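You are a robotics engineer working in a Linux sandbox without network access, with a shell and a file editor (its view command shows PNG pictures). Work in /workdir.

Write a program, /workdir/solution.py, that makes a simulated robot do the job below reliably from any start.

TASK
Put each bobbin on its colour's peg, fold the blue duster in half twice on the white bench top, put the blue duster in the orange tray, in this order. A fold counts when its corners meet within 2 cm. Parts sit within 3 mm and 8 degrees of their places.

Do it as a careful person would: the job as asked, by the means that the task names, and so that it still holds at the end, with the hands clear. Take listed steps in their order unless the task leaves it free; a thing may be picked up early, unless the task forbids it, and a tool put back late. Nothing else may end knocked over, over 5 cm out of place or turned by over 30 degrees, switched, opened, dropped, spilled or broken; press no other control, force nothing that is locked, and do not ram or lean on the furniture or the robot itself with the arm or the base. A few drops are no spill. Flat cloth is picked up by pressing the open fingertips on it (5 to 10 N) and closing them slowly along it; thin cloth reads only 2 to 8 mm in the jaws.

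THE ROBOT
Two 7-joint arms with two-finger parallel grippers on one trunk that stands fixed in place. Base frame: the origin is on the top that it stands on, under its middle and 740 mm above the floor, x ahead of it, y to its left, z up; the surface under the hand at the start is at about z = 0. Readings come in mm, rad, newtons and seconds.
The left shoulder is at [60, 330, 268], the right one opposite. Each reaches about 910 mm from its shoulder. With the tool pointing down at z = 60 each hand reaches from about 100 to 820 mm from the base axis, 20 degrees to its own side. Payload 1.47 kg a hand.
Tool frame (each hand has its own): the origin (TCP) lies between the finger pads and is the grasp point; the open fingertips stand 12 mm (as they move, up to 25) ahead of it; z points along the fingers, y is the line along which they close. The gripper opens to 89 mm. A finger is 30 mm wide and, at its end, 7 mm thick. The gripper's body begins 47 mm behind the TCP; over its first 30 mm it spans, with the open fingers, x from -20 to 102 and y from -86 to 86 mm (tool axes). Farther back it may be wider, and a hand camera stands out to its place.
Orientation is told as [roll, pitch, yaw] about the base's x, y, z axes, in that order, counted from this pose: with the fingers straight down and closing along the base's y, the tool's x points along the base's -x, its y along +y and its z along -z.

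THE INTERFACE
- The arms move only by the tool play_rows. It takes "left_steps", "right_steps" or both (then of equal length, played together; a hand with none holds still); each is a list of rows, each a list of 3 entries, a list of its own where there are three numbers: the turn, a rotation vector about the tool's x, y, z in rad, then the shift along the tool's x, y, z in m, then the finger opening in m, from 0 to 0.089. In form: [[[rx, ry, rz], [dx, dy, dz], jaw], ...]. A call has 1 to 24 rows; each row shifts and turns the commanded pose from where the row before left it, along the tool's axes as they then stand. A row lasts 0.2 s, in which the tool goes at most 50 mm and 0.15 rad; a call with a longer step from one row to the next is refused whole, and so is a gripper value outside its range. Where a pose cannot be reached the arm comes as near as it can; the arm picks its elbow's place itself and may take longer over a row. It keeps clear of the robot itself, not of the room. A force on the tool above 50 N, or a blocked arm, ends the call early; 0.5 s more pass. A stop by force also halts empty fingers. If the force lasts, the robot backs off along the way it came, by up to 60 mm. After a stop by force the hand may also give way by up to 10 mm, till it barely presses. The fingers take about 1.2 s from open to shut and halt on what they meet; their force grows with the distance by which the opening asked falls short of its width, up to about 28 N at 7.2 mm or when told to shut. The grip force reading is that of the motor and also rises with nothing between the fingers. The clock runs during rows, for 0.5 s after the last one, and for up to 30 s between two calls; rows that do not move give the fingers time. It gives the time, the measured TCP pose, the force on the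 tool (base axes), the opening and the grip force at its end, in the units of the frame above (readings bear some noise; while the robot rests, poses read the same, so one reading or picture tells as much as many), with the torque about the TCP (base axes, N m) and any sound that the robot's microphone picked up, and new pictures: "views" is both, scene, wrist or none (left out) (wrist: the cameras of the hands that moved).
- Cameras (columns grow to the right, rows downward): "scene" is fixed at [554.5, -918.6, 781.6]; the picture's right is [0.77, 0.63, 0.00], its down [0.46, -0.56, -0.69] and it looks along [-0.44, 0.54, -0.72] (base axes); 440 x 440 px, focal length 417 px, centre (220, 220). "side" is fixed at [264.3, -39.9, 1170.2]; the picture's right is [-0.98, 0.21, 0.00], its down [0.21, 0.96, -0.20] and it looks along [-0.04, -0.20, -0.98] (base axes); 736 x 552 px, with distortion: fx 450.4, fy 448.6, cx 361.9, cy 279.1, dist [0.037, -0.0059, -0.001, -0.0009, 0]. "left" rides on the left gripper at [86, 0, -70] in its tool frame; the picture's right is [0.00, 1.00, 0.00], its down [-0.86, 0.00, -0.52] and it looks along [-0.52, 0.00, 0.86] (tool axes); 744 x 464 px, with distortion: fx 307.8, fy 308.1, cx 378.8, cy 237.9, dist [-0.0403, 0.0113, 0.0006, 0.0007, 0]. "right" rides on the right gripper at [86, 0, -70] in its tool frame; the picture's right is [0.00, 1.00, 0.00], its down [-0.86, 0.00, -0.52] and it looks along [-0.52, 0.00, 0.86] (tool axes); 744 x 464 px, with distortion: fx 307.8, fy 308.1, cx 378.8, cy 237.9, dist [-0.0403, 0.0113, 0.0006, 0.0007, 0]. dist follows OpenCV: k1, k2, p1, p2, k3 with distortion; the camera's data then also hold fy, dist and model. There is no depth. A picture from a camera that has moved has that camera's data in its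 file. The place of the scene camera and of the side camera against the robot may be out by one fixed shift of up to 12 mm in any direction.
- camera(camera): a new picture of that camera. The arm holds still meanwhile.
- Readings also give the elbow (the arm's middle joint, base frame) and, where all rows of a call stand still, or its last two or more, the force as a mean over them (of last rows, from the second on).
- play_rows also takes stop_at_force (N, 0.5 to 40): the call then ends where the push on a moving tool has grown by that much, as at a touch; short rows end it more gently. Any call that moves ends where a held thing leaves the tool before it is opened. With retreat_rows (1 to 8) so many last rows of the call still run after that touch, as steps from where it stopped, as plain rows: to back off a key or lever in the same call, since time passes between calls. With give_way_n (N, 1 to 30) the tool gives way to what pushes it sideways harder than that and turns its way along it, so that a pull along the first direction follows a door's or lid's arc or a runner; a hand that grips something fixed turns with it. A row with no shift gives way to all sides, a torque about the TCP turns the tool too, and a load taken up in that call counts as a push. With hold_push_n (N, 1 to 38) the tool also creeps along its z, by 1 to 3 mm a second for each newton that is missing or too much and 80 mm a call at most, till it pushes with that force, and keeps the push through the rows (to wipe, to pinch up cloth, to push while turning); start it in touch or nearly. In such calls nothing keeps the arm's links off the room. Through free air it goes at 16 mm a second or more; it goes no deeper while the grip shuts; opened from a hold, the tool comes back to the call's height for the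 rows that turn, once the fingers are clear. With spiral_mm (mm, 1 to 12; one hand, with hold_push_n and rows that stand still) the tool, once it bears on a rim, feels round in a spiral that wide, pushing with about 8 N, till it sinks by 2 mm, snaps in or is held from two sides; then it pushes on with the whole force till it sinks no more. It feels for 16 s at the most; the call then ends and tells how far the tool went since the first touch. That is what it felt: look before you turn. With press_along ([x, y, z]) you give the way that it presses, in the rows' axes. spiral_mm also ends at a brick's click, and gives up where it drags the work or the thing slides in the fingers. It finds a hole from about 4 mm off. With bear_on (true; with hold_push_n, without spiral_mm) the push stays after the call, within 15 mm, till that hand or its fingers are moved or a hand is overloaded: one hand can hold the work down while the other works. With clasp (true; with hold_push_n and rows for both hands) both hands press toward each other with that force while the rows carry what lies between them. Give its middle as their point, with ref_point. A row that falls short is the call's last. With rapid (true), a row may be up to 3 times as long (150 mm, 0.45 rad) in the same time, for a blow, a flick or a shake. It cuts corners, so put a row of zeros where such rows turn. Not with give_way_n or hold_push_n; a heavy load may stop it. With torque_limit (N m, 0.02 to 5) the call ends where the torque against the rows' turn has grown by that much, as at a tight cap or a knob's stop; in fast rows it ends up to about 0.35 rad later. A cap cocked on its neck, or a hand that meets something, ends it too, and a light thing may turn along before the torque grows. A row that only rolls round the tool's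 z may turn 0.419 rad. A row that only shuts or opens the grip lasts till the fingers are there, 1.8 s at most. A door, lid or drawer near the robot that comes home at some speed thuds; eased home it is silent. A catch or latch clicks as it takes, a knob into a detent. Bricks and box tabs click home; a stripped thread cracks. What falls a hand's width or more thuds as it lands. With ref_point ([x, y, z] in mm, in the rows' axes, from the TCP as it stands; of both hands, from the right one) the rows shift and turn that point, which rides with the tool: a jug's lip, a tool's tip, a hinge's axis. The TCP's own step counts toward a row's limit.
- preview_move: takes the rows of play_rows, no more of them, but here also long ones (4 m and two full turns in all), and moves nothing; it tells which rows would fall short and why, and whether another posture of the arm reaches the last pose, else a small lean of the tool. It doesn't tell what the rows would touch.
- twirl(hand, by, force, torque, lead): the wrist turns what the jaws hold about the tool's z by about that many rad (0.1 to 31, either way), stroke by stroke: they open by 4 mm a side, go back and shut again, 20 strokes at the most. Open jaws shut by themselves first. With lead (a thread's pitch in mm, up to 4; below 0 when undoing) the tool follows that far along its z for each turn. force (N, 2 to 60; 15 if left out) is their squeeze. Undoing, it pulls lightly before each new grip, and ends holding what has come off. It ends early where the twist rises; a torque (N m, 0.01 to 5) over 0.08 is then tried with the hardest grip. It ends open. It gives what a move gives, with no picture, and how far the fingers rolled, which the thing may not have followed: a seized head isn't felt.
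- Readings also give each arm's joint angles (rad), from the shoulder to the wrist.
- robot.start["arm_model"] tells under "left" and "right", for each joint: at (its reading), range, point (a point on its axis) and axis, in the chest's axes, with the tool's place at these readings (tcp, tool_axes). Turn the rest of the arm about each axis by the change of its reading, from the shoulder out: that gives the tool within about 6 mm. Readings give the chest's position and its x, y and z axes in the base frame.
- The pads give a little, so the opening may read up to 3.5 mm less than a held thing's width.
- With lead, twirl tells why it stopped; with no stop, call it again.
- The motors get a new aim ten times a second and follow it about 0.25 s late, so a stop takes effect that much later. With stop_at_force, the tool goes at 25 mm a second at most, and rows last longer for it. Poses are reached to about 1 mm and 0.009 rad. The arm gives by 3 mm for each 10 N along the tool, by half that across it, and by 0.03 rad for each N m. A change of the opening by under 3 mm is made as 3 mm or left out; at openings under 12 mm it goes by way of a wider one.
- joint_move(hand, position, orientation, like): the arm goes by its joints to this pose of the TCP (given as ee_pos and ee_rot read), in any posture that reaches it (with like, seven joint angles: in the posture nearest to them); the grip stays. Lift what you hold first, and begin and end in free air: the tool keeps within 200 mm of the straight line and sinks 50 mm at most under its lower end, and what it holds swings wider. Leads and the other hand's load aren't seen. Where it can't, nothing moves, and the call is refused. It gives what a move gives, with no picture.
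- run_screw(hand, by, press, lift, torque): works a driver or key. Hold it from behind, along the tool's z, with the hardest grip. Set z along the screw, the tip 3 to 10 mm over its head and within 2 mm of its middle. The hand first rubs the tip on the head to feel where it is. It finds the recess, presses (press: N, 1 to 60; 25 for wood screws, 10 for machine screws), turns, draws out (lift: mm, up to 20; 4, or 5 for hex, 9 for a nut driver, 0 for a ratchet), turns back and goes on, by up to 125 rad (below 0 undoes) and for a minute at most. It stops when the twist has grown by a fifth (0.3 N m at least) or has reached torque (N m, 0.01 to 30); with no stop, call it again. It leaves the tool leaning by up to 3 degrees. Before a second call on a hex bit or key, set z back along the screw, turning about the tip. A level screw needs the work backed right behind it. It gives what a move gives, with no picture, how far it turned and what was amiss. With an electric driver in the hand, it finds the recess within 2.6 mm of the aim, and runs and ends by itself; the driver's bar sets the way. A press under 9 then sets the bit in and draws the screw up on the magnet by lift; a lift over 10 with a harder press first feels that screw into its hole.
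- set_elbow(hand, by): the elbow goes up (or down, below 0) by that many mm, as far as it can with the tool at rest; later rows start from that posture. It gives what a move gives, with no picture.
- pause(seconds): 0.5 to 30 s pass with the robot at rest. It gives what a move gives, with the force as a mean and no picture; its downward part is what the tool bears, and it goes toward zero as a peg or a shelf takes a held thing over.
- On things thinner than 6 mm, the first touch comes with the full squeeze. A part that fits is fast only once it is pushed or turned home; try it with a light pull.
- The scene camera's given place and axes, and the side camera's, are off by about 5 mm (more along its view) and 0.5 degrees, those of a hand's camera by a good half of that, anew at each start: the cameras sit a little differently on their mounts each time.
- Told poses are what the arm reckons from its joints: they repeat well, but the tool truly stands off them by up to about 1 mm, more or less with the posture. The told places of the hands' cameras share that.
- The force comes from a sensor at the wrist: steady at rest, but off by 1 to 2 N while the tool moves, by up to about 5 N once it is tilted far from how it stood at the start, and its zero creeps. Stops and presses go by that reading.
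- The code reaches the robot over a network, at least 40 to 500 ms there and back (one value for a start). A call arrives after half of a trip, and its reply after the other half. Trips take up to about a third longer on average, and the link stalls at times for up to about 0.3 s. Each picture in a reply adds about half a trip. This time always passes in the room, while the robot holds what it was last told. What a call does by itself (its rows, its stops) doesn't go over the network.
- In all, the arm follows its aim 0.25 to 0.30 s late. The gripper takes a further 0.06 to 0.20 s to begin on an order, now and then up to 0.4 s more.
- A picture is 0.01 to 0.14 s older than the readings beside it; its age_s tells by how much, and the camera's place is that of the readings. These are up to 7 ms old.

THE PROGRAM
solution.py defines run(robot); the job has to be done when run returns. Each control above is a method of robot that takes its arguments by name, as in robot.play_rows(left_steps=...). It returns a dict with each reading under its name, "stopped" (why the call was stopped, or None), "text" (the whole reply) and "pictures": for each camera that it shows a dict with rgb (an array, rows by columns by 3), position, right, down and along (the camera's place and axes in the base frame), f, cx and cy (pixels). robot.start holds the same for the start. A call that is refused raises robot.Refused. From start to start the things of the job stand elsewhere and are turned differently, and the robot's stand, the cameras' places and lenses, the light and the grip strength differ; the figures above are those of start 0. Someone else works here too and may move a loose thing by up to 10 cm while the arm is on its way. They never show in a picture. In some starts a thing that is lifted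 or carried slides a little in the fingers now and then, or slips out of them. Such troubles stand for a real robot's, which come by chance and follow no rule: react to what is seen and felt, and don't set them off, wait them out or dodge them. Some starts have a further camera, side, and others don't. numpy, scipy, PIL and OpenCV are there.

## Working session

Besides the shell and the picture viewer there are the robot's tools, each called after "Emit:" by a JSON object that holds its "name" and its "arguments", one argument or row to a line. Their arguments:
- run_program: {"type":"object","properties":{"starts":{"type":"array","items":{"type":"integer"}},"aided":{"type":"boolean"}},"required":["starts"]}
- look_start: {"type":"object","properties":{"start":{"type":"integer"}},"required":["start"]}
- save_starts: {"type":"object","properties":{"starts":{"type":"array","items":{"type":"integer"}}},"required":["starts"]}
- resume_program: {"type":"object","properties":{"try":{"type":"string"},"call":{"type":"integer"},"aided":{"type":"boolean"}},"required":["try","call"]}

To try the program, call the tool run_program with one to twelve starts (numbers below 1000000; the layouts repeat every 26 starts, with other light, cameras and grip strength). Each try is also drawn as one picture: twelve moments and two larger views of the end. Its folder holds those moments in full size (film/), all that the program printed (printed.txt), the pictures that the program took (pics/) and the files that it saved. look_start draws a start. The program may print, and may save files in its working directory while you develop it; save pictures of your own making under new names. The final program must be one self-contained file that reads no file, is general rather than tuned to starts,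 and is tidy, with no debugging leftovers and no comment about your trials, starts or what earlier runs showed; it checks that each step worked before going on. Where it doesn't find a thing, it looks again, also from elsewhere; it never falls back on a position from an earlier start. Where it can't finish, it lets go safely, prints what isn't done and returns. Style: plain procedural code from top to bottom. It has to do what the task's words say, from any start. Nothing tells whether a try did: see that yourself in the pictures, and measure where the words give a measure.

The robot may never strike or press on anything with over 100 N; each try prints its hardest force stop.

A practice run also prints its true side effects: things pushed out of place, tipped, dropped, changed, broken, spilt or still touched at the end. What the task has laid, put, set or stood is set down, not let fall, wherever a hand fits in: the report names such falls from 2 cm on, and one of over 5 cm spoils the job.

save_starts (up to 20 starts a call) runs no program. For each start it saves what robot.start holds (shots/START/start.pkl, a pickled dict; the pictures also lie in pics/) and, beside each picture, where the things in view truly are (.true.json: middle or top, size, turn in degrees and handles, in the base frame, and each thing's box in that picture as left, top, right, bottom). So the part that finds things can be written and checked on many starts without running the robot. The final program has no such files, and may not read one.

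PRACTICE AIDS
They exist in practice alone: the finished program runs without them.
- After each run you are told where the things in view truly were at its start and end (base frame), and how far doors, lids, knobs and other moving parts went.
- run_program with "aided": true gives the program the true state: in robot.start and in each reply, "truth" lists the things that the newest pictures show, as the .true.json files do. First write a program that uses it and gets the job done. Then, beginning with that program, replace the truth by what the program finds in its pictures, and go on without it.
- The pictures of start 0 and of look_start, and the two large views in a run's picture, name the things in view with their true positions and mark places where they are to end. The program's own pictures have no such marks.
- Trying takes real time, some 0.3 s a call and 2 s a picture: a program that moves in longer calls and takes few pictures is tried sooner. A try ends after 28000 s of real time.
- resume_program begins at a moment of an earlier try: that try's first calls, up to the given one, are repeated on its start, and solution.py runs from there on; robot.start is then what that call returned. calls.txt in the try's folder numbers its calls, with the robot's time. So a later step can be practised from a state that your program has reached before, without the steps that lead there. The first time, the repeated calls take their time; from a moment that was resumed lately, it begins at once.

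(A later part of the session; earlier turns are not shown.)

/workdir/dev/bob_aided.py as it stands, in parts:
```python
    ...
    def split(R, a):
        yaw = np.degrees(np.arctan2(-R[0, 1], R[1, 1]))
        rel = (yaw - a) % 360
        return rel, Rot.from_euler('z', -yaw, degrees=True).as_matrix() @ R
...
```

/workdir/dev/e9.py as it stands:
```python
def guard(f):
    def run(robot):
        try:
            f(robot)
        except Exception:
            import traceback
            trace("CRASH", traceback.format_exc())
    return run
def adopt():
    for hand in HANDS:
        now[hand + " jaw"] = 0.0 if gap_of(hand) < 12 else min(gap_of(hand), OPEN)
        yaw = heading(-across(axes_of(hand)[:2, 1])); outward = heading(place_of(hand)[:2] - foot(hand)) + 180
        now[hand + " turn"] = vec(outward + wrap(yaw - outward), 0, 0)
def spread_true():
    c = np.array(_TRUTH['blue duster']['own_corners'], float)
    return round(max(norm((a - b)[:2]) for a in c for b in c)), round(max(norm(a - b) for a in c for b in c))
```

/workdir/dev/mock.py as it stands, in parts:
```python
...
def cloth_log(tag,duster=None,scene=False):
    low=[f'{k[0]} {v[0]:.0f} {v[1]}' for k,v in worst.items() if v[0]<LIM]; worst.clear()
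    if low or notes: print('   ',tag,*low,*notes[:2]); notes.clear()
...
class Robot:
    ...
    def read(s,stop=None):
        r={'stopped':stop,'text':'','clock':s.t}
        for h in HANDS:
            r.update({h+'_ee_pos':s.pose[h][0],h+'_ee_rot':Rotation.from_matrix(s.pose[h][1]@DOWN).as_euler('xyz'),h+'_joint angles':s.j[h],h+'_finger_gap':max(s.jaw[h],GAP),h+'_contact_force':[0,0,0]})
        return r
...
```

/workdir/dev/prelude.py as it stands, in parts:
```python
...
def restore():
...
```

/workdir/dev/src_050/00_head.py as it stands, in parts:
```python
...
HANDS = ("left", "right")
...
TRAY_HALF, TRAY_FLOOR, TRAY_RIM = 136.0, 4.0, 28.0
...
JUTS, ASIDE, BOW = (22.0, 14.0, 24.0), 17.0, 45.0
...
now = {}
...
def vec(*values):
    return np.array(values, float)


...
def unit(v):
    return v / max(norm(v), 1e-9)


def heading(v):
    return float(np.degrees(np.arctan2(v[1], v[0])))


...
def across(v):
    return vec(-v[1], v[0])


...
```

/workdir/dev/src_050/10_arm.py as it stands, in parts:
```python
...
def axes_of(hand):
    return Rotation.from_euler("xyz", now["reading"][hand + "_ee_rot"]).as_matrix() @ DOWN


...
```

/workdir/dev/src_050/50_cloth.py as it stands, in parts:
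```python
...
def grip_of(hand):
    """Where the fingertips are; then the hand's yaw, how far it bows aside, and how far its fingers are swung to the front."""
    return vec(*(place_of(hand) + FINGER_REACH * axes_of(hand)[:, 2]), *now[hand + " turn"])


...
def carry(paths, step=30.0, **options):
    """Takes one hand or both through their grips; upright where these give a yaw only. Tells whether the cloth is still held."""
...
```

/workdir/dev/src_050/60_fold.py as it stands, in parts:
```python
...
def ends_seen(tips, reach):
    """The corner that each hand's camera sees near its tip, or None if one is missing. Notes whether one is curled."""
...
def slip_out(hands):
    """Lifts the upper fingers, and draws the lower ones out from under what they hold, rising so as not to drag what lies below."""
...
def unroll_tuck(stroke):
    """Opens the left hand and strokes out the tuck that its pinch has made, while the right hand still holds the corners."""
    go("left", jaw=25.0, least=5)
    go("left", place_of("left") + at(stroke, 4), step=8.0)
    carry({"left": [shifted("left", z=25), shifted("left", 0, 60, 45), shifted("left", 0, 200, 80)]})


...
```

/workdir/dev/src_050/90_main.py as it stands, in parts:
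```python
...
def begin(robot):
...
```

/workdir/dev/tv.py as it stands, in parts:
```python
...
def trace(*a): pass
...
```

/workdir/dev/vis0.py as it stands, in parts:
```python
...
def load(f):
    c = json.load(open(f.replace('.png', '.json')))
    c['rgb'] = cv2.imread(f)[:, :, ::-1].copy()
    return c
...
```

```bash
cd /workdir && cat > dev/f1.py <<'E'
import re,glob,ast,sys,numpy as np
np.set_printoptions(precision=0,suppress=True,linewidth=220)
R=[]
for run in sorted(sum([glob.glob(f'/workdir/runs/{r}_*') for r in sys.argv[1:]],[])):
    L=open(run+'/log.txt').read().split('\n')
    C=lambda l: np.array(ast.literal_eval(re.search(r'(\(\(.*?\)\))',l)[1]),float)
    for i,l in enumerate(L):
        if '] clean True' not in l: continue
        try:
            e=[x for x in L[i-3:i] if 'cloth ends' in x][-1]; p=[x for x in L[i:i+5] if 'cloth placed' in x][0]; f=[x for x in L[i:i+5] if 'cloth left' in x][0]
            seen=[x for x in L[i-3:i] if '] ends' in x][-1]
        except IndexError: continue
        E,P,F=C(e),C(p),C(f); o=np.argsort(E[:,2]); out=''
        rows=[]
        for h,k in (('left',1),('right',0)):
            lo=sorted(o[:2],key=lambda j:E[j,1])[k]; up=sorted(o[2:],key=lambda j:E[j,1])[k]
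            tip=np.array(re.search(h+r': \(\[(.*?)\]',seen)[1].split(),float)
            row=np.r_[E[lo,:2]-tip,P[lo,:2]-E[lo,:2],F[up,:2]-P[up,:2],F[up,:2]-F[lo,:2]]; rows+=list(row)
            out+=f' {h[0]}: lo-seen {row[:2]} lo mv {row[2:4]} up mv {row[4:6]} up-lo {row[6:]}'
        R.append(rows); print(run[-7:],out)
print(np.median(R,0),np.std(R,0))
E
python3 dev/f1.py 049 050 | cut -c1-220; sed -n '/c291\] VERDICT/,/c340\] flush/p' runs/050_start170/log.txt | cut -c1-200; sed -n 315,335p runs/050_start170/calls.txt | cut -c1-100; ls runs/050_start170/*.pkl; ls dev; cat build.py
```

```text
tart133  l: lo-seen [-5.  0.] lo mv [5. 7.] up mv [ 6. -1.] up-lo [-8.  3.] r: lo-seen [-1.  0.] lo mv [5. 0.] up mv [ 7. -5.] up-lo [-3. -5.]
tart133  l: lo-seen [-2.  5.] lo mv [1. 1.] up mv [9. 3.] up-lo [ 1. -2.] r: lo-seen [-0.  2.] lo mv [3. 0.] up mv [ 2. -4.] up-lo [-19.   2.]
tart136  l: lo-seen [-5.  4.] lo mv [4. 1.] up mv [7. 3.] up-lo [3. 1.] r: lo-seen [-1. -3.] lo mv [2. 0.] up mv [ 6. -3.] up-lo [-1.  2.]
tart136  l: lo-seen [-1. -1.] lo mv [4. 1.] up mv [7. 2.] up-lo [-2.  1.] r: lo-seen [1. 1.] lo mv [4. 0.] up mv [ 8. -2.] up-lo [ 1. -3.]
tart150  l: lo-seen [-5.  5.] lo mv [5. 4.] up mv [ 5. -1.] up-lo [-6. -2.] r: lo-seen [-2.  0.] lo mv [20. -1.] up mv [ 10. -12.] up-lo [-26.  24.]
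tart151  l: lo-seen [-2. -2.] lo mv [1. 2.] up mv [5. 1.] up-lo [-2.  0.] r: lo-seen [-3. -4.] lo mv [3. 0.] up mv [ 7. -2.] up-lo [-2.  1.]
tart153  l: lo-seen [2. 3.] lo mv [0. 0.] up mv [9. 1.] up-lo [-2. -3.] r: lo-seen [-1.  3.] lo mv [5. 1.] up mv [ 9. -3.] up-lo [ 6. -5.]
tart154  l: lo-seen [-4.  0.] lo mv [1. 0.] up mv [7. 2.] up-lo [0. 0.] r: lo-seen [-1.  3.] lo mv [ 0. -1.] up mv [ 7. -7.] up-lo [-1.  5.]
tart155  l: lo-seen [-11.   3.] lo mv [1. 4.] up mv [5. 3.] up-lo [5. 3.] r: lo-seen [-1. -3.] lo mv [10. -4.] up mv [ 2. -3.] up-lo [-11.  -1.]
tart155  l: lo-seen [-4.  0.] lo mv [6. 3.] up mv [1. 2.] up-lo [-6. -2.] r: lo-seen [-2.  3.] lo mv [ 5. -4.] up mv [5. 0.] up-lo [ 0. -2.]
tart145  l: lo-seen [ 1. -4.] lo mv [3. 2.] up mv [6. 5.] up-lo [-9.  0.] r: lo-seen [-1. -2.] lo mv [0. 0.] up mv [ 7. -2.] up-lo [1. 6.]
tart152  l: lo-seen [-6. -6.] lo mv [0. 0.] up mv [3. 2.] up-lo [-2.  7.] r: lo-seen [ 0. -1.] lo mv [ 1. -1.] up mv [ 2. -1.] up-lo [-4.  1.]
tart158  l: lo-seen [-6.  4.] lo mv [0. 1.] up mv [8. 4.] up-lo [ 5. -7.] r: lo-seen [2. 1.] lo mv [10. -3.] up mv [ 6. -4.] up-lo [-16.   6.]
tart160  l: lo-seen [-0.  2.] lo mv [2. 1.] up mv [5. 1.] up-lo [-4. -2.] r: lo-seen [2. 0.] lo mv [ 3. -1.] up mv [ 3. -3.] up-lo [-5. -3.]
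tart160  l: lo-seen [-3.  1.] lo mv [9. 2.] up mv [5. 1.] up-lo [-7. -2.] r: lo-seen [ 1. -3.] lo mv [ 3. -1.] up mv [ 7. -2.] up-lo [0. 0.]
tart163  l: lo-seen [-4. -2.] lo mv [1. 2.] up mv [7. 3.] up-lo [1. 0.] r: lo-seen [-2.  4.] lo mv [ 6. -1.] up mv [ 4. -1.] up-lo [-12.  -2.]
tart164  l: lo-seen [-5.  3.] lo mv [1. 0.] up mv [4. 1.] up-lo [3. 4.] r: lo-seen [-2. -2.] lo mv [ 3. -1.] up mv [ 4. -2.] up-lo [-3. -5.]
tart165  l: lo-seen [-2.  2.] lo mv [ 3. -1.] up mv [9. 2.] up-lo [-8. -3.] r: lo-seen [1. 5.] lo mv [10. -4.] up mv [ 6. -4.] up-lo [-4. -2.]
tart166  l: lo-seen [-6.  1.] lo mv [1. 4.] up mv [ 6. -2.] up-lo [2. 6.] r: lo-seen [-1.  1.] lo mv [0. 0.] up mv [ 6. -5.] up-lo [ 2. -7.]
tart168  l: lo-seen [-4.  2.] lo mv [2. 1.] up mv [9. 3.] up-lo [2. 2.] r: lo-seen [1. 0.] lo mv [ 2. -1.] up mv [ 5. -5.] up-lo [-3.  2.]
tart170  l: lo-seen [-6. -6.] lo mv [1. 1.] up mv [9. 2.] up-lo [4. 8.] r: lo-seen [-1. -3.] lo mv [0. 0.] up mv [6. 1.] up-lo [1. 7.]
tart174  l: lo-seen [-1. -2.] lo mv [0. 2.] up mv [6. 3.] up-lo [-1.  0.] r: lo-seen [1. 1.] lo mv [0. 0.] up mv [ 7. -5.] up-lo [ 2. -2.]
tart174  l: lo-seen [-5.  1.] lo mv [1. 3.] up mv [6. 3.] up-lo [ 2. -2.] r: lo-seen [3. 1.] lo mv [ 8. -1.] up mv [ 4. -1.] up-lo [-11.  -2.]
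[-4.  1.  1.  1.  6.  2. -1.  0. -1.  0.  3. -1.  6. -3. -3. -1.] [3. 3. 2. 2. 2. 2. 4. 3. 1. 2. 5. 1. 2. 3. 8. 6.]
[438|968|c291] VERDICT 1 True pic 77 bench (387, 387)
[438|968|c291] KEPT folds1_3 438.00
[444|976|c294] ends 510.55 {right: ([475.8 -25.7], 1.91)}
[444|977|c295]    cloth ends ((471, -28, 15), (468, -408, 14), (467, -415, 1), (467, -36, 10)) 0.51 top 17 r=[426, -44, 90]/11.5
[453|1007|c301] ends 510.55 {right: ([528.9 -30.5], 3.15)}
[453|1008|c302]    cloth ends ((530, -32, 2), (460, -410, 14), (460, -416, 1), (527, -40, 0)) 0.51 top 15 r=[490, -45, 89]/11.5
[453|1008|c302] jut 22.00 (18.35)
[468|1041|c308]    cloth scooped ((530, -36, 21), (460, -411, 14), (460, -416, 1), (529, -35, 19)) 0.51 top 21 r=[514, -48, 7]/3.6
[474|1075|c313] ends 510.55 {left: ([348.6   7.6], 1.72)}
[474|1078|c314]    cloth ends ((529, -36, 27), (459, -411, 14), (460, -416, 1), (528, -35, 25)) 0.51 top 27 l=[353, -19, 93]/41.9 r=[513, -48, 13]/3.2
[480|1104|c317] touched left [362.1  -8.9  26.2] [ 0. -1.] 0
[484|1134|c321]    cloth pinched left ((529, -36, 27), (459, -411, 14), (459, -416, 1), (528, -35, 25)) 0.49 top 27 l=[362, -30, 7]/12.1 r=[513, -48, 13]/3.2
[492|1189|c325] ends 510.55 {left: ([ 297.8 -216.6], 2.55), right: ([ 488.  -216.2], 6.07)}
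[492|1192|c326]    cloth ends ((455, -114, 112), (487, -209, 13), (487, -216, 1), (450, -119, 113)) 0.29 top 113 l=[294, -80, 97]/12.1 r=[446, -100, 98]/3.2
[496|1215|c328]    cloth placed ((484, -208, 27), (484, -223, 14), (486, -228, 1), (483, -216, 27)) 0.26 top 27 l=[320, -179, 15]/12.1 r=[469, -199, 14]/3.2
[512|1287|c335]    cloth left ((492, -214, 6), (485, -225, 11), (486, -229, 1), (490, -214, 8)) 0.26 top 25 l=[320, -34, 99]/24.8 r=[494, -288, 141]/29.5
[521|1298|c340]    seen pic 91 area 0.27 (((497, -32), 1.00), ((292, -224), 0.98), ((293, -26), 0.48), ((484, -229), 0.39))
[521|1298|c340]    cloth survey ((492, -214, 6), (485, -225, 11), (486, -229, 1), (490, -214, 8)) 0.26 top 25 l=[379, 446, 375]/24.8
[521|1298|c340] flush 13.76 185.81
315 475.6 s play_rows
316 477.1 s play_rows
317 479.5 s play_rows
318 480.5 s play_rows
319 483.1 s play_rows
320 483.8 s play_rows
321 483.9 s camera
322 489.5 s play_rows
323 491.9 s play_rows
324 492.0 s camera
325 492.2 s camera
326 492.4 s camera
327 495.9 s play_rows
328 495.9 s camera
329 502.6 s play_rows
330 504.6 s play_rows
331 507.4 s play_rows
332 509.0 s play_rows
333 510.6 s play_rows
334 512.1 s play_rows
335 512.2 s camera
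runs/050_start170/state_bobbins_127.pkl
runs/050_start170/state_folds0_0_134.pkl
runs/050_start170/state_folds0_0_501.pkl
runs/050_start170/state_folds0_10_630.pkl
runs/050_start170/state_folds0_11_644.pkl
runs/050_start170/state_folds0_12_656.pkl
runs/050_start170/state_folds0_13_668.pkl
runs/050_start170/state_folds0_14_682.pkl
runs/050_start170/state_folds0_15_694.pkl
runs/050_start170/state_folds0_16_708.pkl
runs/050_start170/state_folds0_17_722.pkl
runs/050_start170/state_folds0_18_734.pkl
runs/050_start170/state_folds0_19_746.pkl
runs/050_start170/state_folds0_1_145.pkl
runs/050_start170/state_folds0_1_516.pkl
runs/050_start170/state_folds0_20_760.pkl
runs/050_start170/state_folds0_21_774.pkl
runs/050_start170/state_folds0_22_786.pkl
runs/050_start170/state_folds0_23_800.pkl
runs/050_start170/state_folds0_24_812.pkl
runs/050_start170/state_folds0_25_826.pkl
runs/050_start170/state_folds0_26_838.pkl
runs/050_start170/state_folds0_27_852.pkl
runs/050_start170/state_folds0_28_864.pkl
runs/050_start170/state_folds0_29_878.pkl
runs/050_start170/state_folds0_2_245.pkl
runs/050_start170/state_folds0_2_528.pkl
runs/050_start170/state_folds0_3_540.pkl
runs/050_start170/state_folds0_4_552.pkl
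runs/050_start170/state_folds0_5_566.pkl
runs/050_start170/state_folds0_6_578.pkl
runs/050_start170/state_folds0_7_590.pkl
runs/050_start170/state_folds0_8_604.pkl
runs/050_start170/state_folds0_9_618.pkl
runs/050_start170/state_folds1_3_291.pkl
runs/050_start170/state_folds2_4_348.pkl
runs/050_start170/state_folds2_5_379.pkl
runs/050_start170/state_folds2_6_418.pkl
runs/050_start170/state_folds2_7_477.pkl
bob_aided.py
ch.py
curl.py
e1.py
e10.py
e2.py
e3.py
e4.py
e5.py
e6.py
e7.py
e8.py
e9.py
ears.py
ed.py
edgefix.py
ev.py
f1.py
f2.py
fv.py
kin0.py
l2.py
l3.py
l4.py
l5.py
l6.py
lg.py
lib0.py
ly.py
mock.py
mv.py
names.py
off.py
pk.py
prelude.py
pv.py
rel.py
src_013
src_033
src_035
src_038
src_039
src_040
src_041
src_042
src_049
src_050
st.py
sv.py
t1.py
t10.py
t11.py
t12.py
t13.py
t14.py
t15.py
t16.py
t17.py
t18.py
t19.py
t2.py
t20.py
t21.py
t22.py
t23.py
t24.py
t3.py
t30.py
t31.py
t32.py
t4.py
t40.py
t41.py
t42.py
t43.py
t44.py
t45.py
t5.py
t6.py
t7.py
t8.py
t9.py
tv.py
vis0.py
x1.py
x10.py
x11.py
x12.py
x13.py
x2.py
x3.py
x4.py
x5.py
x6.py
x7.py
x8.py
x9.py
y1.py
z0.py
z1.py
z2.py
z3.py
z4.py
zb.sh
zc.sh
zl.sh
zp.py
import sys, glob, re
src = ''.join(open(f).read() for f in sorted(glob.glob('/workdir/src/*.py')))
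if sys.argv[1:] == ['final']:
    import ast
    drop = set()
    for node in ast.walk(ast.parse(src)):
        if isinstance(node, ast.Expr) and isinstance(node.value, ast.Call) and getattr(node.value.func, 'id', '') in ('trace', 'truth_log', 'keep', 'cloth_log'):
            drop |= set(range(node.lineno, node.end_lineno + 1))
    src = ''.join(l for i, l in enumerate(src.splitlines(True), 1) if i not in drop)
else:
    src += open('/workdir/dev/prelude.py').read() + ''.join('\n' + open(f).read() for f in sys.argv[1:] if f.endswith('.py'))
    import pickle, zlib, base64, os
    for f in sys.argv[1:]:
        if f.endswith('.pkl'):
            s = pickle.load(open(f, 'rb')); s.pop('room', None)
            calls = [l.split() for l in open(os.path.dirname(f) + '/calls.txt') if l[0].isdigit()]
            if '_clock' not in s:
                tag = os.path.basename(f)[6:-4]
                line = [l for l in open(os.path.dirname(f) + '/log.txt') if 'KEPT ' + tag in l][0]
                t = float(line[1:].split('|')[0])
                s['_tag'], s['_clock'] = tag, max(float(c[1]) for c in calls if float(c[1]) < t + 0.8)
            print(f, 'call', [(c[0], c[1], c[3]) for c in calls if abs(float(c[1]) - s['_clock']) < 0.25])
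            src += '_STATES.append(%r)\n' % base64.b64encode(zlib.compress(pickle.dumps(s))).decode()
compile(src, 'solution.py', 'exec')
open('/workdir/solution.py', 'w').write(src)
print(len(src.splitlines()), 'lines')
```

```bash
cd /workdir && cat dev/prelude.py; cat dev/x13.py; python3 -c "
import pickle;s=pickle.load(open('runs/050_start170/state_folds1_3_291.pkl','rb'));print({k:(v if k not in('room','arm','reading') and len(str(v))<100 else '..') for k,v in s.items()})"
```

```text
import time as _time, pickle as _pickle
np.set_printoptions(precision=1, suppress=True, linewidth=200)
_T0 = _time.time()
def _fmt(a):
    if isinstance(a, (float, np.floating)): return f"{a:.2f}"
    if isinstance(a, (tuple, list)): return "(" + ", ".join(_fmt(b) for b in a) + ")"
    if isinstance(a, dict): return "{" + ", ".join(f"{k}: {_fmt(b)}" for k, b in a.items()) + "}"
    return str(a)
def trace(*a):
    if a[0][0] == '?' and not a[1]: return
    with open('log.txt', 'a') as f:
        print(f"[{now['reading']['clock']:.0f}|{_time.time()-_T0:.0f}|c{_N[0]}]", *[_fmt(b) for b in a], file=f)
_N = [0]
_PIC = [0]
_CLOCK = [0]
_STATES = []
_TRUTH = {}
class Spy:
    def __init__(self, robot): self.r = robot; self.start = robot.start; self.Refused = robot.Refused; self.note(robot.start)
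    def note(self, r):
        for t in (r.get('truth') or []): _TRUTH[t['name']] = t
    def __getattr__(self, name):
        f = getattr(self.r, name)
        def g(*a, **k):
            r = f(*a, **k); _N[0] += 1; self.note(r)
            if r.get('stopped') and 'as much as was asked' not in str(r['stopped']):
                trace("STOPPED", name, r['stopped'][:110], *[r.get(h + x) for h in HANDS for x in ('_ee_pos', '_contact_force', '_joint angles')])
            if name == 'camera':
                _PIC[0] += 1
                with open('cams.txt', 'a') as c: print(_PIC[0], _N[0], k['camera'], gap_of('left'), gap_of('right'), file=c)
            if 'clock' in r: _CLOCK[0] = r['clock']
            return r
        return g
def truth_log(tag, colour):
    t = _TRUTH.get(colour + ' wire bobbin')
    if t: trace("   truth", tag, t['centre'], t.get('tilt'), "peg", peg_of(colour), "H", _TRUTH['bobbin holder']['centre'], _TRUTH['bobbin holder']['yaw'])
_begin = begin
def begin(robot): _begin(Spy(robot))
def cloth_truth():
    now["robot"].camera(camera="side")
    return _TRUTH.get('blue duster')
def cloth_log(tag, duster=None, scene=False):
    if duster: trace("   seen", 'pic', _PIC[0], 'area %.2f' % (duster['area'] / DUSTER ** 2), [(c['tip'].round().astype(int).tolist(), round(c['score'], 2)) for c in duster['corners'][:4]])
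    if 'truth' not in now["robot"].start: return
    if not duster: now["robot"].camera(camera="scene")
    d = _TRUTH.get('blue duster')
    trace("   cloth", tag, np.array(d['own_corners']).round().astype(int).tolist(), d['lies_open'], 'top', int(d['top_z']),
          *[f"{h[0]}={(place_of(h) + 25 * axes_of(h)[:, 2]).round().astype(int).tolist()}/{gap_of(h)}" for h in HANDS if now[h + ' jaw'] < 70])
def keep(tag):
    with open(f'state_{tag}_{_N[0]}.pkl', 'wb') as f:
        _pickle.dump({'_clock': _CLOCK[0], '_tag': tag, **{k: v for k, v in now.items() if k not in ('robot', 'reading', 'survey')}}, f)
    trace("KEPT", tag, _CLOCK[0])
def restore():
    import base64, zlib
    clock = now['reading']['clock']
    if clock < 1: return None
    states = [_pickle.loads(zlib.decompress(base64.b64decode(s))) for s in _STATES]
    state = min(states, key=lambda s: abs(s['_clock'] - clock))
    trace("RESTORED", state['_tag'], state['_clock'], clock)
    now.update({k: v for k, v in state.items() if k[0] != '_'})
    return state['_tag']
@guard
def run(robot):
    begin(robot); restore(); adopt()
    now["duster y"] = -87; now["edge"] = 510.5
    lay_forward(-87); put_down()
    d = find_duster(); is_folded(d, 2); trace("SPREAD", spread_true()); trace("ends", now["edge"], fold_ends(d)); keep("jut")
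    lay_in_tray(fold_ends(d)); put_down(); now["duster y"] = now["tray"][1]
    d = find_duster(); is_folded(d, 2); trace("SPREAD", spread_true(), in_tray(d))
{'_clock': 438.0, '_tag': 'folds1_3', 'front': 503.5, 'seated': ['white', 'red', 'green', 'blue', 'yellow', 'black'], 'failed': [], 'missed': [], 'tray': array([311.49993896, 178.49996948,   0.        ]), 'left arm': '..', 'right arm': '..', 'left jaw': 89.0, 'left turn': array([295., -45.,   0.]), 'left camera': array([0., 0., 0., 0., 0., 0.]), 'right jaw': 89.0, 'right turn': array([80., 45.,  0.]), 'right camera': array([ 1.41067091, -0.55574801, -3.85601326, -0.17826568,  0.43291585,
        0.06134318]), 'holder': array([ 183.90816912, -574.0023522 ,   88.4625147 ]), 'colours': ['yellow', 'black', 'blue', 'green', 'white', 'red'], 'spots': '..', 'room': '..', 'duster y': np.float64(-218.02483921380056), 'edge': 510.549873796702, 'curled': False, 'bite': 19.0, 'well taken': True}
```

```bash
cd /workdir && cat > dev/x14.py <<'E'
def half_two(PATH, LAY, BIAS, fine=True):
    tuck = 37.0
    top = min(now["tray"][1] - TRAY_HALF + 5, 10)
    left, right = grip_of("left"), grip_of("right")
    span, x = right[0] - left[0], 447.0
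    path = (((right[1] + top) / 2, 100, right[3:]), *[(top - d, z, t) for d, z, t in PATH])
    carry({"left": [(x - span, y + (tuck - ASIDE) * share, z, 0) for (y, z, _), share in zip(path, (-0.7, 0, 0, 0.6, 1, 1))],
           "right": [(x, y, z, *turn) for y, z, turn in path]}, 16.0)
    now["duster y"] = top - 120
    tips = ends_seen({"left": vec(x - span, top - 230), "right": vec(x + now["bite"], top - 230)}, 80)
    ahead = unit(tips["right"] - tips["left"])
    place = tips["right"] - (now["bite"] - 1 + BIAS[0]) * ahead + (ASIDE + 1 - BIAS[1]) * across(ahead)
    places, way, turns = {"left": place - (span - 1) * ahead + (tuck - ASIDE) * across(ahead), "right": place}, -across(ahead), {"left": vec(heading(ahead), 0, 0), "right": vec(275, -BOW, 0)}
    first = {hand: grip_of(hand)[3:] for hand in HANDS}
    for part in ([[s] for s in LAY] if fine else [LAY]):
        carry({hand: [(*(places[hand] - short * way), z, *(turns[hand] + share * (first[hand] - turns[hand]))) for short, z, share in part] for hand in HANDS}, 10.0)
        cloth_log("lay %d %d" % part[-1][:2])
    unroll_tuck(-(tuck + 18) * across(ahead))
    cloth_log("unrolled")
    slip_out(["right"])
    trace("SPREAD", spread_true())
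    return tips, ahead
P0 = ((0, 225, (150, 15, -35)), (12, 160, (180, 0, -45)), (56, 135, (210, -15, -35)), (110, 98, (240, -30, -20)))
@guard
def run(robot):
    begin(robot); restore(); adopt()
    now["right turn"] = vec(80, 45, 0); now["left turn"] = vec(0, 0, 0)
    trace("turns", grip_of("left"), grip_of("right"), heading(-across(axes_of("left")[:2, 1])))
    VAR()
E
cat > dev/v.py <<'E'
def VAR():
    half_two(P0, ((50, 55, 0.4), (32, 40, 0.2), (14, 26, 0), (7, 20, 0), (0, 14, 0)), (0, 0))
E
python3 build.py dev/e9.py dev/x14.py dev/v.py runs/050_start170/state_folds1_3_291.pkl
```

```text
runs/050_start170/state_folds1_3_291.pkl call [('290', '438.0', 'joint_move'), ('291', '438.1', 'camera')]
1990 lines
```

Emit:
{"name": "resume_program", "arguments": {
  "try": "050_start170",
  "call": 321,
  "aided": true
}}

```text
start 170: the program ran to its end; ended at 511 s after 23 calls; force stops 0; side effects: none; picture: runs/051_start170/film.png
truly, at the start (base frame, mm): bobbin holder middle [185.0, -574.0, 24.0], turned -92.0 degrees; red wire bobbin middle [357.0, -519.0, 23.0], turned 92.0 degrees; white wire bobbin middle [304.0, -596.0, 23.0], turned -72.0 degrees; green wire bobbin middle [285.0, -744.0, 23.0], turned -40.0 degrees; blue wire bobbin middle [378.0, -658.0, 23.0], turned -31.0 degrees; black wire bobbin middle [454.0, -329.0, 23.0], turned 165.0 degrees; yellow wire bobbin middle [348.0, -381.0, 23.0], turned 54.0 degrees; blue duster middle [322.0, -200.0, 23.0], its own corners [[298.0, -220.0, 1.0], [249.0, -110.0, 2.0], [377.0, -234.0, 10.0], [281.0, -305.0, 12.0]], 20% lying open; white bench top top [160.0, -210.0, 0.0], turned 90.0 degrees; cloth tray top [310.0, 175.0, 4.0], turned 90.0 degrees; orange tray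 middle [310.0, 175.0, 14.0], turned 90.0 degrees
truly, at the end (base frame, mm): bobbin holder middle [185.0, -574.0, 24.0], turned -92.0 degrees; red wire bobbin middle [152.0, -506.0, 33.0], turned 62.0 degrees; white wire bobbin middle [150.0, -574.0, 33.0], turned -94.0 degrees; green wire bobbin middle [149.0, -642.0, 33.0], turned -53.0 degrees; blue wire bobbin middle [221.0, -508.0, 33.0], turned -34.0 degrees; black wire bobbin middle [219.0, -576.0, 33.0], turned 110.0 degrees; yellow wire bobbin middle [217.0, -644.0, 33.0], turned 1.0 degrees; blue duster middle [457.0, -136.0, -2.0], its own corners [[525.0, -228.0, -2.0], [526.0, -246.0, -41.0], [510.0, -246.0, -45.0], [521.0, -229.0, 0.0]], 25% lying open; white bench top top [160.0, -210.0, 0.0], turned 90.0 degrees; cloth tray top [310.0, 175.0, 4.0], turned 90.0 degrees; orange tray middle [310.0, 175.0, 14.0], turned 90.0 degrees
```

```bash
cd /workdir; cat $(ls -d runs/051* | tail -1)/log.txt | cut -c1-200
```

```text
[484|1124|c0] RESTORED folds1_3 438.00 483.90
[484|1124|c0] turns [362.3 -30.2   6.8   0.    0.    0. ] [513.4 -48.   12.7  80.   45.    0. ] 0.11
[492|1158|c4] ends 510.55 {left: ([ 366.9 -233.3], 2.44), right: ([ 521.5 -226.8], 11.19)}
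[492|1159|c5]    cloth ends ((456, -114, 112), (529, -224, -41), (513, -226, -45), (451, -120, 114)) 0.28 top 114 l=[296, -80, 98]/11.2 r=[447, -100, 98]/3.2
[495|1168|c7]    cloth lay 50 55 ((513, -172, 68), (526, -226, -42), (510, -227, -46), (510, -179, 68)) 0.26 top 68 l=[350, -145, 54]/11.2 r=[501, -160, 56]/3.2
[496|1173|c9]    cloth lay 32 40 ((515, -187, 52), (526, -226, -42), (510, -228, -46), (513, -195, 53)) 0.25 top 53 l=[350, -164, 40]/11.2 r=[501, -177, 40]/3.2
[498|1179|c11]    cloth lay 14 26 ((517, -204, 39), (526, -236, -42), (510, -237, -45), (517, -212, 39)) 0.25 top 39 l=[351, -182, 26]/11.2 r=[503, -196, 26]/3.2
[499|1183|c13]    cloth lay 7 20 ((517, -211, 33), (527, -241, -41), (511, -241, -45), (516, -220, 33)) 0.25 top 33 l=[352, -189, 20]/11.2 r=[502, -202, 20]/3.2
[500|1187|c15]    cloth lay 0 14 ((518, -219, 27), (527, -244, -41), (510, -244, -45), (517, -227, 27)) 0.24 top 27 l=[352, -195, 15]/11.2 r=[503, -210, 14]/3.2
[506|1209|c19]    cloth unrolled ((517, -219, 27), (528, -244, -41), (511, -244, -45), (517, -227, 27)) 0.24 top 27 l=[354, -50, 98]/24.8 r=[503, -210, 14]/3.2
[511|1221|c23]    cloth left ((525, -228, -2), (526, -246, -41), (510, -246, -45), (521, -229, 0)) 0.25 top 21 l=[354, -50, 98]/24.8 r=[528, -298, 141]/29.5
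[511|1221|c23] SPREAD (23, 49)
```

```bash
cd /workdir && sed -i 's/span, x = right\[0\] - left\[0\], 447.0/span, x = right[0] - left[0], X; cloth_log("start")/' dev/x14.py && cat > dev/v.py <<'E'
X = 415.0
def VAR():
    half_two(((0, 225, (150, 15, -35)), (12, 185, (180, 0, -45)), (56, 165, (210, -15, -35)), (110, 125, (240, -30, -20))), ((50, 80, 0.4), (30, 60, 0.2), (10, 38, 0), (0, 24, 0), (0, 14, 0)), (0, 0))
E
python3 build.py dev/e9.py dev/x14.py dev/v.py runs/050_start170/state_folds1_3_291.pkl
```

```text
runs/050_start170/state_folds1_3_291.pkl call [('290', '438.0', 'joint_move'), ('291', '438.1', 'camera')]
1991 lines
```

Emit:
{"name": "resume_program", "arguments": {
  "try": "050_start170",
  "call": 321,
  "aided": true
}}

```text
start 170: the program ran to its end; ended at 513 s after 24 calls; force stops 0; side effects: none; picture: runs/052_start170/film.png
truly, at the start (base frame, mm): bobbin holder middle [185.0, -574.0, 24.0], turned -92.0 degrees; red wire bobbin middle [357.0, -519.0, 23.0], turned 92.0 degrees; white wire bobbin middle [304.0, -596.0, 23.0], turned -72.0 degrees; green wire bobbin middle [285.0, -744.0, 23.0], turned -40.0 degrees; blue wire bobbin middle [378.0, -658.0, 23.0], turned -31.0 degrees; black wire bobbin middle [454.0, -329.0, 23.0], turned 165.0 degrees; yellow wire bobbin middle [348.0, -381.0, 23.0], turned 54.0 degrees; blue duster middle [322.0, -200.0, 23.0], its own corners [[298.0, -220.0, 1.0], [249.0, -110.0, 2.0], [377.0, -234.0, 10.0], [281.0, -305.0, 12.0]], 20% lying open; white bench top top [160.0, -210.0, 0.0], turned 90.0 degrees; cloth tray top [310.0, 175.0, 4.0], turned 90.0 degrees; orange tray middle [310.0, 175.0, 14.0], turned 90.0 degrees
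truly, at the end (base frame, mm): bobbin holder middle [185.0, -574.0, 24.0], turned -92.0 degrees; red wire bobbin middle [152.0, -506.0, 33.0], turned 62.0 degrees; white wire bobbin middle [150.0, -574.0, 33.0], turned -94.0 degrees; green wire bobbin middle [149.0, -642.0, 33.0], turned -53.0 degrees; blue wire bobbin middle [221.0, -508.0, 33.0], turned -34.0 degrees; black wire bobbin middle [219.0, -576.0, 33.0], turned 110.0 degrees; yellow wire bobbin middle [217.0, -644.0, 33.0], turned 1.0 degrees; blue duster middle [430.0, -135.0, 6.0], its own corners [[496.0, -236.0, 7.0], [533.0, -230.0, 4.0], [523.0, -234.0, -14.0], [489.0, -239.0, 6.0]], 27% lying open; white bench top top [160.0, -210.0, 0.0], turned 90.0 degrees; cloth tray top [310.0, 175.0, 4.0], turned 90.0 degrees; orange tray middle [310.0, 175.0, 14.0], turned 90.0 degrees
```

```bash
cd /workdir; cat $(ls -d runs/05* | tail -1)/log.txt | cut -c1-200
```

```text
[484|1|c0] RESTORED folds1_3 438.00 483.90
[484|1|c0] turns [362.3 -30.2   6.8   0.    0.    0. ] [513.4 -48.   12.7  80.   45.    0. ] 0.11
[484|2|c1]    cloth start ((529, -36, 27), (459, -411, 14), (459, -416, 1), (528, -35, 25)) 0.49 top 27 l=[362, -30, 7]/12.1 r=[513, -48, 13]/3.2
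[492|39|c5] ends 510.55 {left: ([ 341.3 -242.1], 2.39), right: ([ 495.5 -232.7], 4.96)}
[492|40|c6]    cloth ends ((423, -114, 140), (534, -227, 2), (523, -231, -16), (419, -119, 141)) 0.31 top 141 l=[264, -80, 124]/11.2 r=[415, -100, 126]/3.2
[496|52|c8]    cloth lay 50 80 ((486, -179, 93), (534, -227, 1), (523, -231, -16), (483, -187, 93)) 0.28 top 93 l=[323, -155, 81]/11.2 r=[474, -167, 81]/3.2
[497|57|c10]    cloth lay 30 60 ((488, -195, 72), (534, -227, 1), (523, -231, -16), (487, -204, 72)) 0.27 top 73 l=[324, -176, 60]/11.2 r=[475, -185, 60]/3.2
[499|62|c12]    cloth lay 10 38 ((490, -215, 51), (534, -228, 1), (523, -232, -16), (489, -224, 51)) 0.27 top 52 l=[324, -195, 38]/11.2 r=[475, -206, 38]/3.2
[500|67|c14]    cloth lay 0 24 ((491, -225, 36), (534, -229, 2), (524, -233, -16), (490, -234, 36)) 0.26 top 36 l=[326, -205, 25]/11.2 r=[477, -217, 23]/3.2
[501|71|c16]    cloth lay 0 14 ((491, -224, 27), (532, -230, 4), (523, -233, -14), (490, -233, 27)) 0.26 top 34 l=[325, -205, 15]/11.2 r=[477, -215, 14]/3.2
[507|92|c20]    cloth unrolled ((491, -224, 27), (532, -230, 4), (523, -233, -14), (490, -232, 27)) 0.26 top 34 l=[328, -59, 98]/24.8 r=[476, -215, 14]/3.2
[512|103|c24]    cloth left ((496, -236, 7), (533, -230, 4), (523, -234, -14), (489, -239, 6)) 0.27 top 33 l=[328, -60, 98]/24.8 r=[502, -304, 141]/29.5
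[512|103|c24] SPREAD (45, 45)
```

```bash
cd /workdir && python3 - <<'E'
import cv2,glob,numpy as np
def last(run,calls):
    L=[l.split() for l in open(run+'/cams.txt')]
    fs=sorted(glob.glob(run+'/pics/*.png'),key=lambda f:int(f.split('/')[-1].split('_')[0]))[-len(L):]
    out=[]
    for c in calls:
        k=max(i for i,l in enumerate(L) if int(l[1])<=c); im=cv2.imread(fs[k])
        if im.shape[1]==440: im=im[60:300,120:420]
        im=cv2.resize(im,(450,330),interpolation=cv2.INTER_CUBIC); out.append(im)
    return np.hstack(out)
cv2.imwrite('v/a.png',np.vstack([last('runs/050_start170',(321,324,325,326)),last('runs/051_start170',(3,3,4,5)),last('runs/052_start170',(1,4,5,6))]))
E
```

```text
(no output)
```

View /workdir/v/a.png

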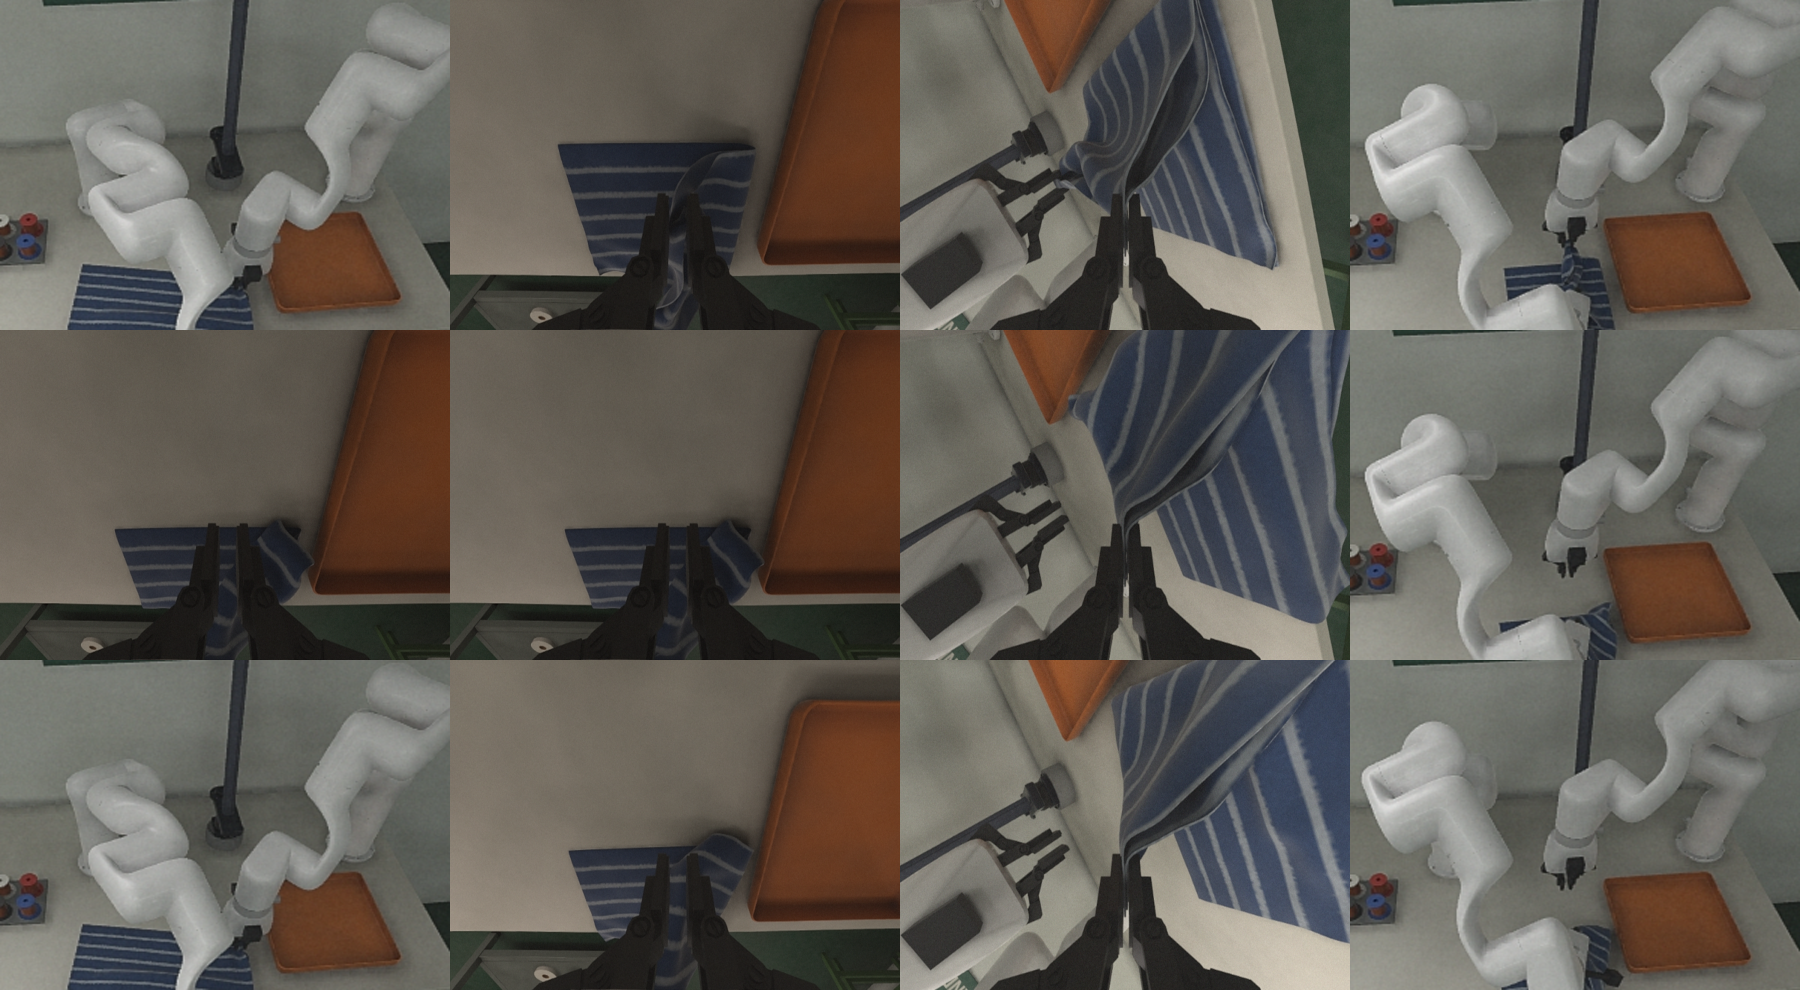

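```bash
cd /workdir && sed -i 's/now\["left turn"\] = vec(0, 0, 0)$/now["left turn"] = vec(0, 0, 0); now["left jaw"] = 0.0/' dev/x14.py && sed -i 's/X = 415.0/X = 447.0/' dev/v.py && grep -c '"left jaw"' dev/x14.py && python3 build.py dev/e9.py dev/x14.py dev/v.py runs/050_start170/state_folds1_3_291.pkl
```

```text
1
runs/050_start170/state_folds1_3_291.pkl call [('290', '438.0', 'joint_move'), ('291', '438.1', 'camera')]
1991 lines
```

Emit:
{"name": "resume_program", "arguments": {
  "try": "050_start170",
  "call": 321,
  "aided": true
}}

```text
start 170: the program ran to its end; ended at 512 s after 24 calls; force stops 0; side effects: none; picture: runs/053_start170/film.png
truly, at the start (base frame, mm): bobbin holder middle [185.0, -574.0, 24.0], turned -92.0 degrees; red wire bobbin middle [357.0, -519.0, 23.0], turned 92.0 degrees; white wire bobbin middle [304.0, -596.0, 23.0], turned -72.0 degrees; green wire bobbin middle [285.0, -744.0, 23.0], turned -40.0 degrees; blue wire bobbin middle [378.0, -658.0, 23.0], turned -31.0 degrees; black wire bobbin middle [454.0, -329.0, 23.0], turned 165.0 degrees; yellow wire bobbin middle [348.0, -381.0, 23.0], turned 54.0 degrees; blue duster middle [322.0, -200.0, 23.0], its own corners [[298.0, -220.0, 1.0], [249.0, -110.0, 2.0], [377.0, -234.0, 10.0], [281.0, -305.0, 12.0]], 20% lying open; white bench top top [160.0, -210.0, 0.0], turned 90.0 degrees; cloth tray top [310.0, 175.0, 4.0], turned 90.0 degrees; orange tray middle [310.0, 175.0, 14.0], turned 90.0 degrees
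truly, at the end (base frame, mm): bobbin holder middle [185.0, -574.0, 24.0], turned -92.0 degrees; red wire bobbin middle [152.0, -506.0, 33.0], turned 62.0 degrees; white wire bobbin middle [150.0, -574.0, 33.0], turned -94.0 degrees; green wire bobbin middle [149.0, -642.0, 33.0], turned -53.0 degrees; blue wire bobbin middle [221.0, -508.0, 33.0], turned -34.0 degrees; black wire bobbin middle [219.0, -576.0, 33.0], turned 110.0 degrees; yellow wire bobbin middle [217.0, -644.0, 33.0], turned 1.0 degrees; blue duster middle [399.0, -124.0, 5.0], its own corners [[493.0, -215.0, 7.0], [490.0, -218.0, 7.0], [488.0, -221.0, 1.0], [489.0, -217.0, 9.0]], 26% lying open; white bench top top [160.0, -210.0, 0.0], turned 90.0 degrees; cloth tray top [310.0, 175.0, 4.0], turned 90.0 degrees; orange tray middle [310.0, 175.0, 14.0], turned 90.0 degrees
```

```bash
cd /workdir; cat $(ls -d runs/05* | tail -1)/log.txt | cut -c1-200
```

```text
[484|1|c0] RESTORED folds1_3 438.00 483.90
[484|1|c0] turns [362.3 -30.2   6.8   0.    0.    0. ] [513.4 -48.   12.7  80.   45.    0. ] 0.11
[484|2|c1]    cloth start ((529, -36, 27), (459, -411, 14), (459, -416, 1), (528, -35, 25)) 0.49 top 27 l=[362, -30, 7]/12.1 r=[513, -48, 13]/3.2
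[492|37|c5] ends 510.55 {left: ([ 299.3 -217.3], 3.07), right: ([ 488.4 -215.8], 6.01)}
[492|39|c6]    cloth ends ((456, -114, 139), (488, -209, 13), (488, -216, 1), (452, -119, 140)) 0.28 top 140 l=[296, -81, 125]/12.1 r=[448, -100, 125]/3.2
[495|49|c8]    cloth lay 50 80 ((483, -160, 93), (488, -209, 13), (488, -216, 1), (480, -168, 94)) 0.27 top 94 l=[319, -128, 80]/12.1 r=[470, -149, 80]/3.2
[496|56|c10]    cloth lay 30 60 ((483, -178, 72), (488, -209, 13), (488, -216, 1), (481, -186, 72)) 0.26 top 72 l=[321, -149, 61]/12.1 r=[469, -168, 59]/3.2
[498|63|c12]    cloth lay 10 38 ((484, -197, 51), (488, -211, 14), (489, -217, 1), (484, -205, 51)) 0.26 top 51 l=[319, -170, 38]/12.1 r=[470, -188, 38]/3.2
[499|69|c14]    cloth lay 0 24 ((485, -206, 37), (487, -215, 14), (488, -220, 1), (484, -214, 37)) 0.25 top 37 l=[319, -179, 24]/12.1 r=[470, -198, 24]/3.2
[500|73|c16]    cloth lay 0 14 ((485, -206, 27), (487, -215, 14), (488, -220, 1), (484, -214, 27)) 0.25 top 31 l=[320, -179, 14]/12.1 r=[470, -198, 14]/3.2
[507|95|c20]    cloth unrolled ((485, -206, 27), (487, -215, 14), (488, -220, 1), (484, -214, 27)) 0.26 top 31 l=[321, -34, 98]/25.2 r=[471, -197, 14]/3.2
[512|104|c24]    cloth left ((493, -215, 7), (490, -218, 7), (488, -221, 1), (489, -217, 9)) 0.26 top 30 l=[321, -35, 98]/25.2 r=[496, -286, 142]/30.4
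[512|104|c24] SPREAD (8, 10)
```

```bash
cd /workdir && cat > dev/v.py <<'E'
X = 447.0
def VAR():
    half_two(((0, 225, (150, 15, -35)), (12, 195, (180, 0, -45)), (56, 178, (210, -15, -35)), (110, 140, (240, -30, -20))), ((50, 98, 0.4), (12, 58, 0), (0, 36, 0), (0, 14, 0)), (3, 0))
E
python3 build.py dev/e9.py dev/x14.py dev/v.py runs/050_start170/state_folds1_3_291.pkl
```

```text
runs/050_start170/state_folds1_3_291.pkl call [('290', '438.0', 'joint_move'), ('291', '438.1', 'camera')]
1991 lines
```

Emit:
{"name": "resume_program", "arguments": {
  "try": "050_start170",
  "call": 321,
  "aided": true
}}

```text
start 170: the program ran to its end; ended at 511 s after 22 calls; force stops 0; side effects: none; picture: runs/054_start170/film.png
truly, at the start (base frame, mm): bobbin holder middle [185.0, -574.0, 24.0], turned -92.0 degrees; red wire bobbin middle [357.0, -519.0, 23.0], turned 92.0 degrees; white wire bobbin middle [304.0, -596.0, 23.0], turned -72.0 degrees; green wire bobbin middle [285.0, -744.0, 23.0], turned -40.0 degrees; blue wire bobbin middle [378.0, -658.0, 23.0], turned -31.0 degrees; black wire bobbin middle [454.0, -329.0, 23.0], turned 165.0 degrees; yellow wire bobbin middle [348.0, -381.0, 23.0], turned 54.0 degrees; blue duster middle [322.0, -200.0, 23.0], its own corners [[298.0, -220.0, 1.0], [249.0, -110.0, 2.0], [377.0, -234.0, 10.0], [281.0, -305.0, 12.0]], 20% lying open; white bench top top [160.0, -210.0, 0.0], turned 90.0 degrees; cloth tray top [310.0, 175.0, 4.0], turned 90.0 degrees; orange tray middle [310.0, 175.0, 14.0], turned 90.0 degrees
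truly, at the end (base frame, mm): bobbin holder middle [185.0, -574.0, 24.0], turned -92.0 degrees; red wire bobbin middle [152.0, -506.0, 33.0], turned 62.0 degrees; white wire bobbin middle [150.0, -574.0, 33.0], turned -94.0 degrees; green wire bobbin middle [149.0, -642.0, 33.0], turned -53.0 degrees; blue wire bobbin middle [221.0, -508.0, 33.0], turned -34.0 degrees; black wire bobbin middle [219.0, -576.0, 33.0], turned 110.0 degrees; yellow wire bobbin middle [217.0, -644.0, 33.0], turned 1.0 degrees; blue duster middle [397.0, -125.0, 5.0], its own corners [[489.0, -220.0, 6.0], [491.0, -212.0, 6.0], [489.0, -214.0, 1.0], [489.0, -218.0, 8.0]], 26% lying open; white bench top top [160.0, -210.0, 0.0], turned 90.0 degrees; cloth tray top [310.0, 175.0, 4.0], turned 90.0 degrees; orange tray middle [310.0, 175.0, 14.0], turned 90.0 degrees
```

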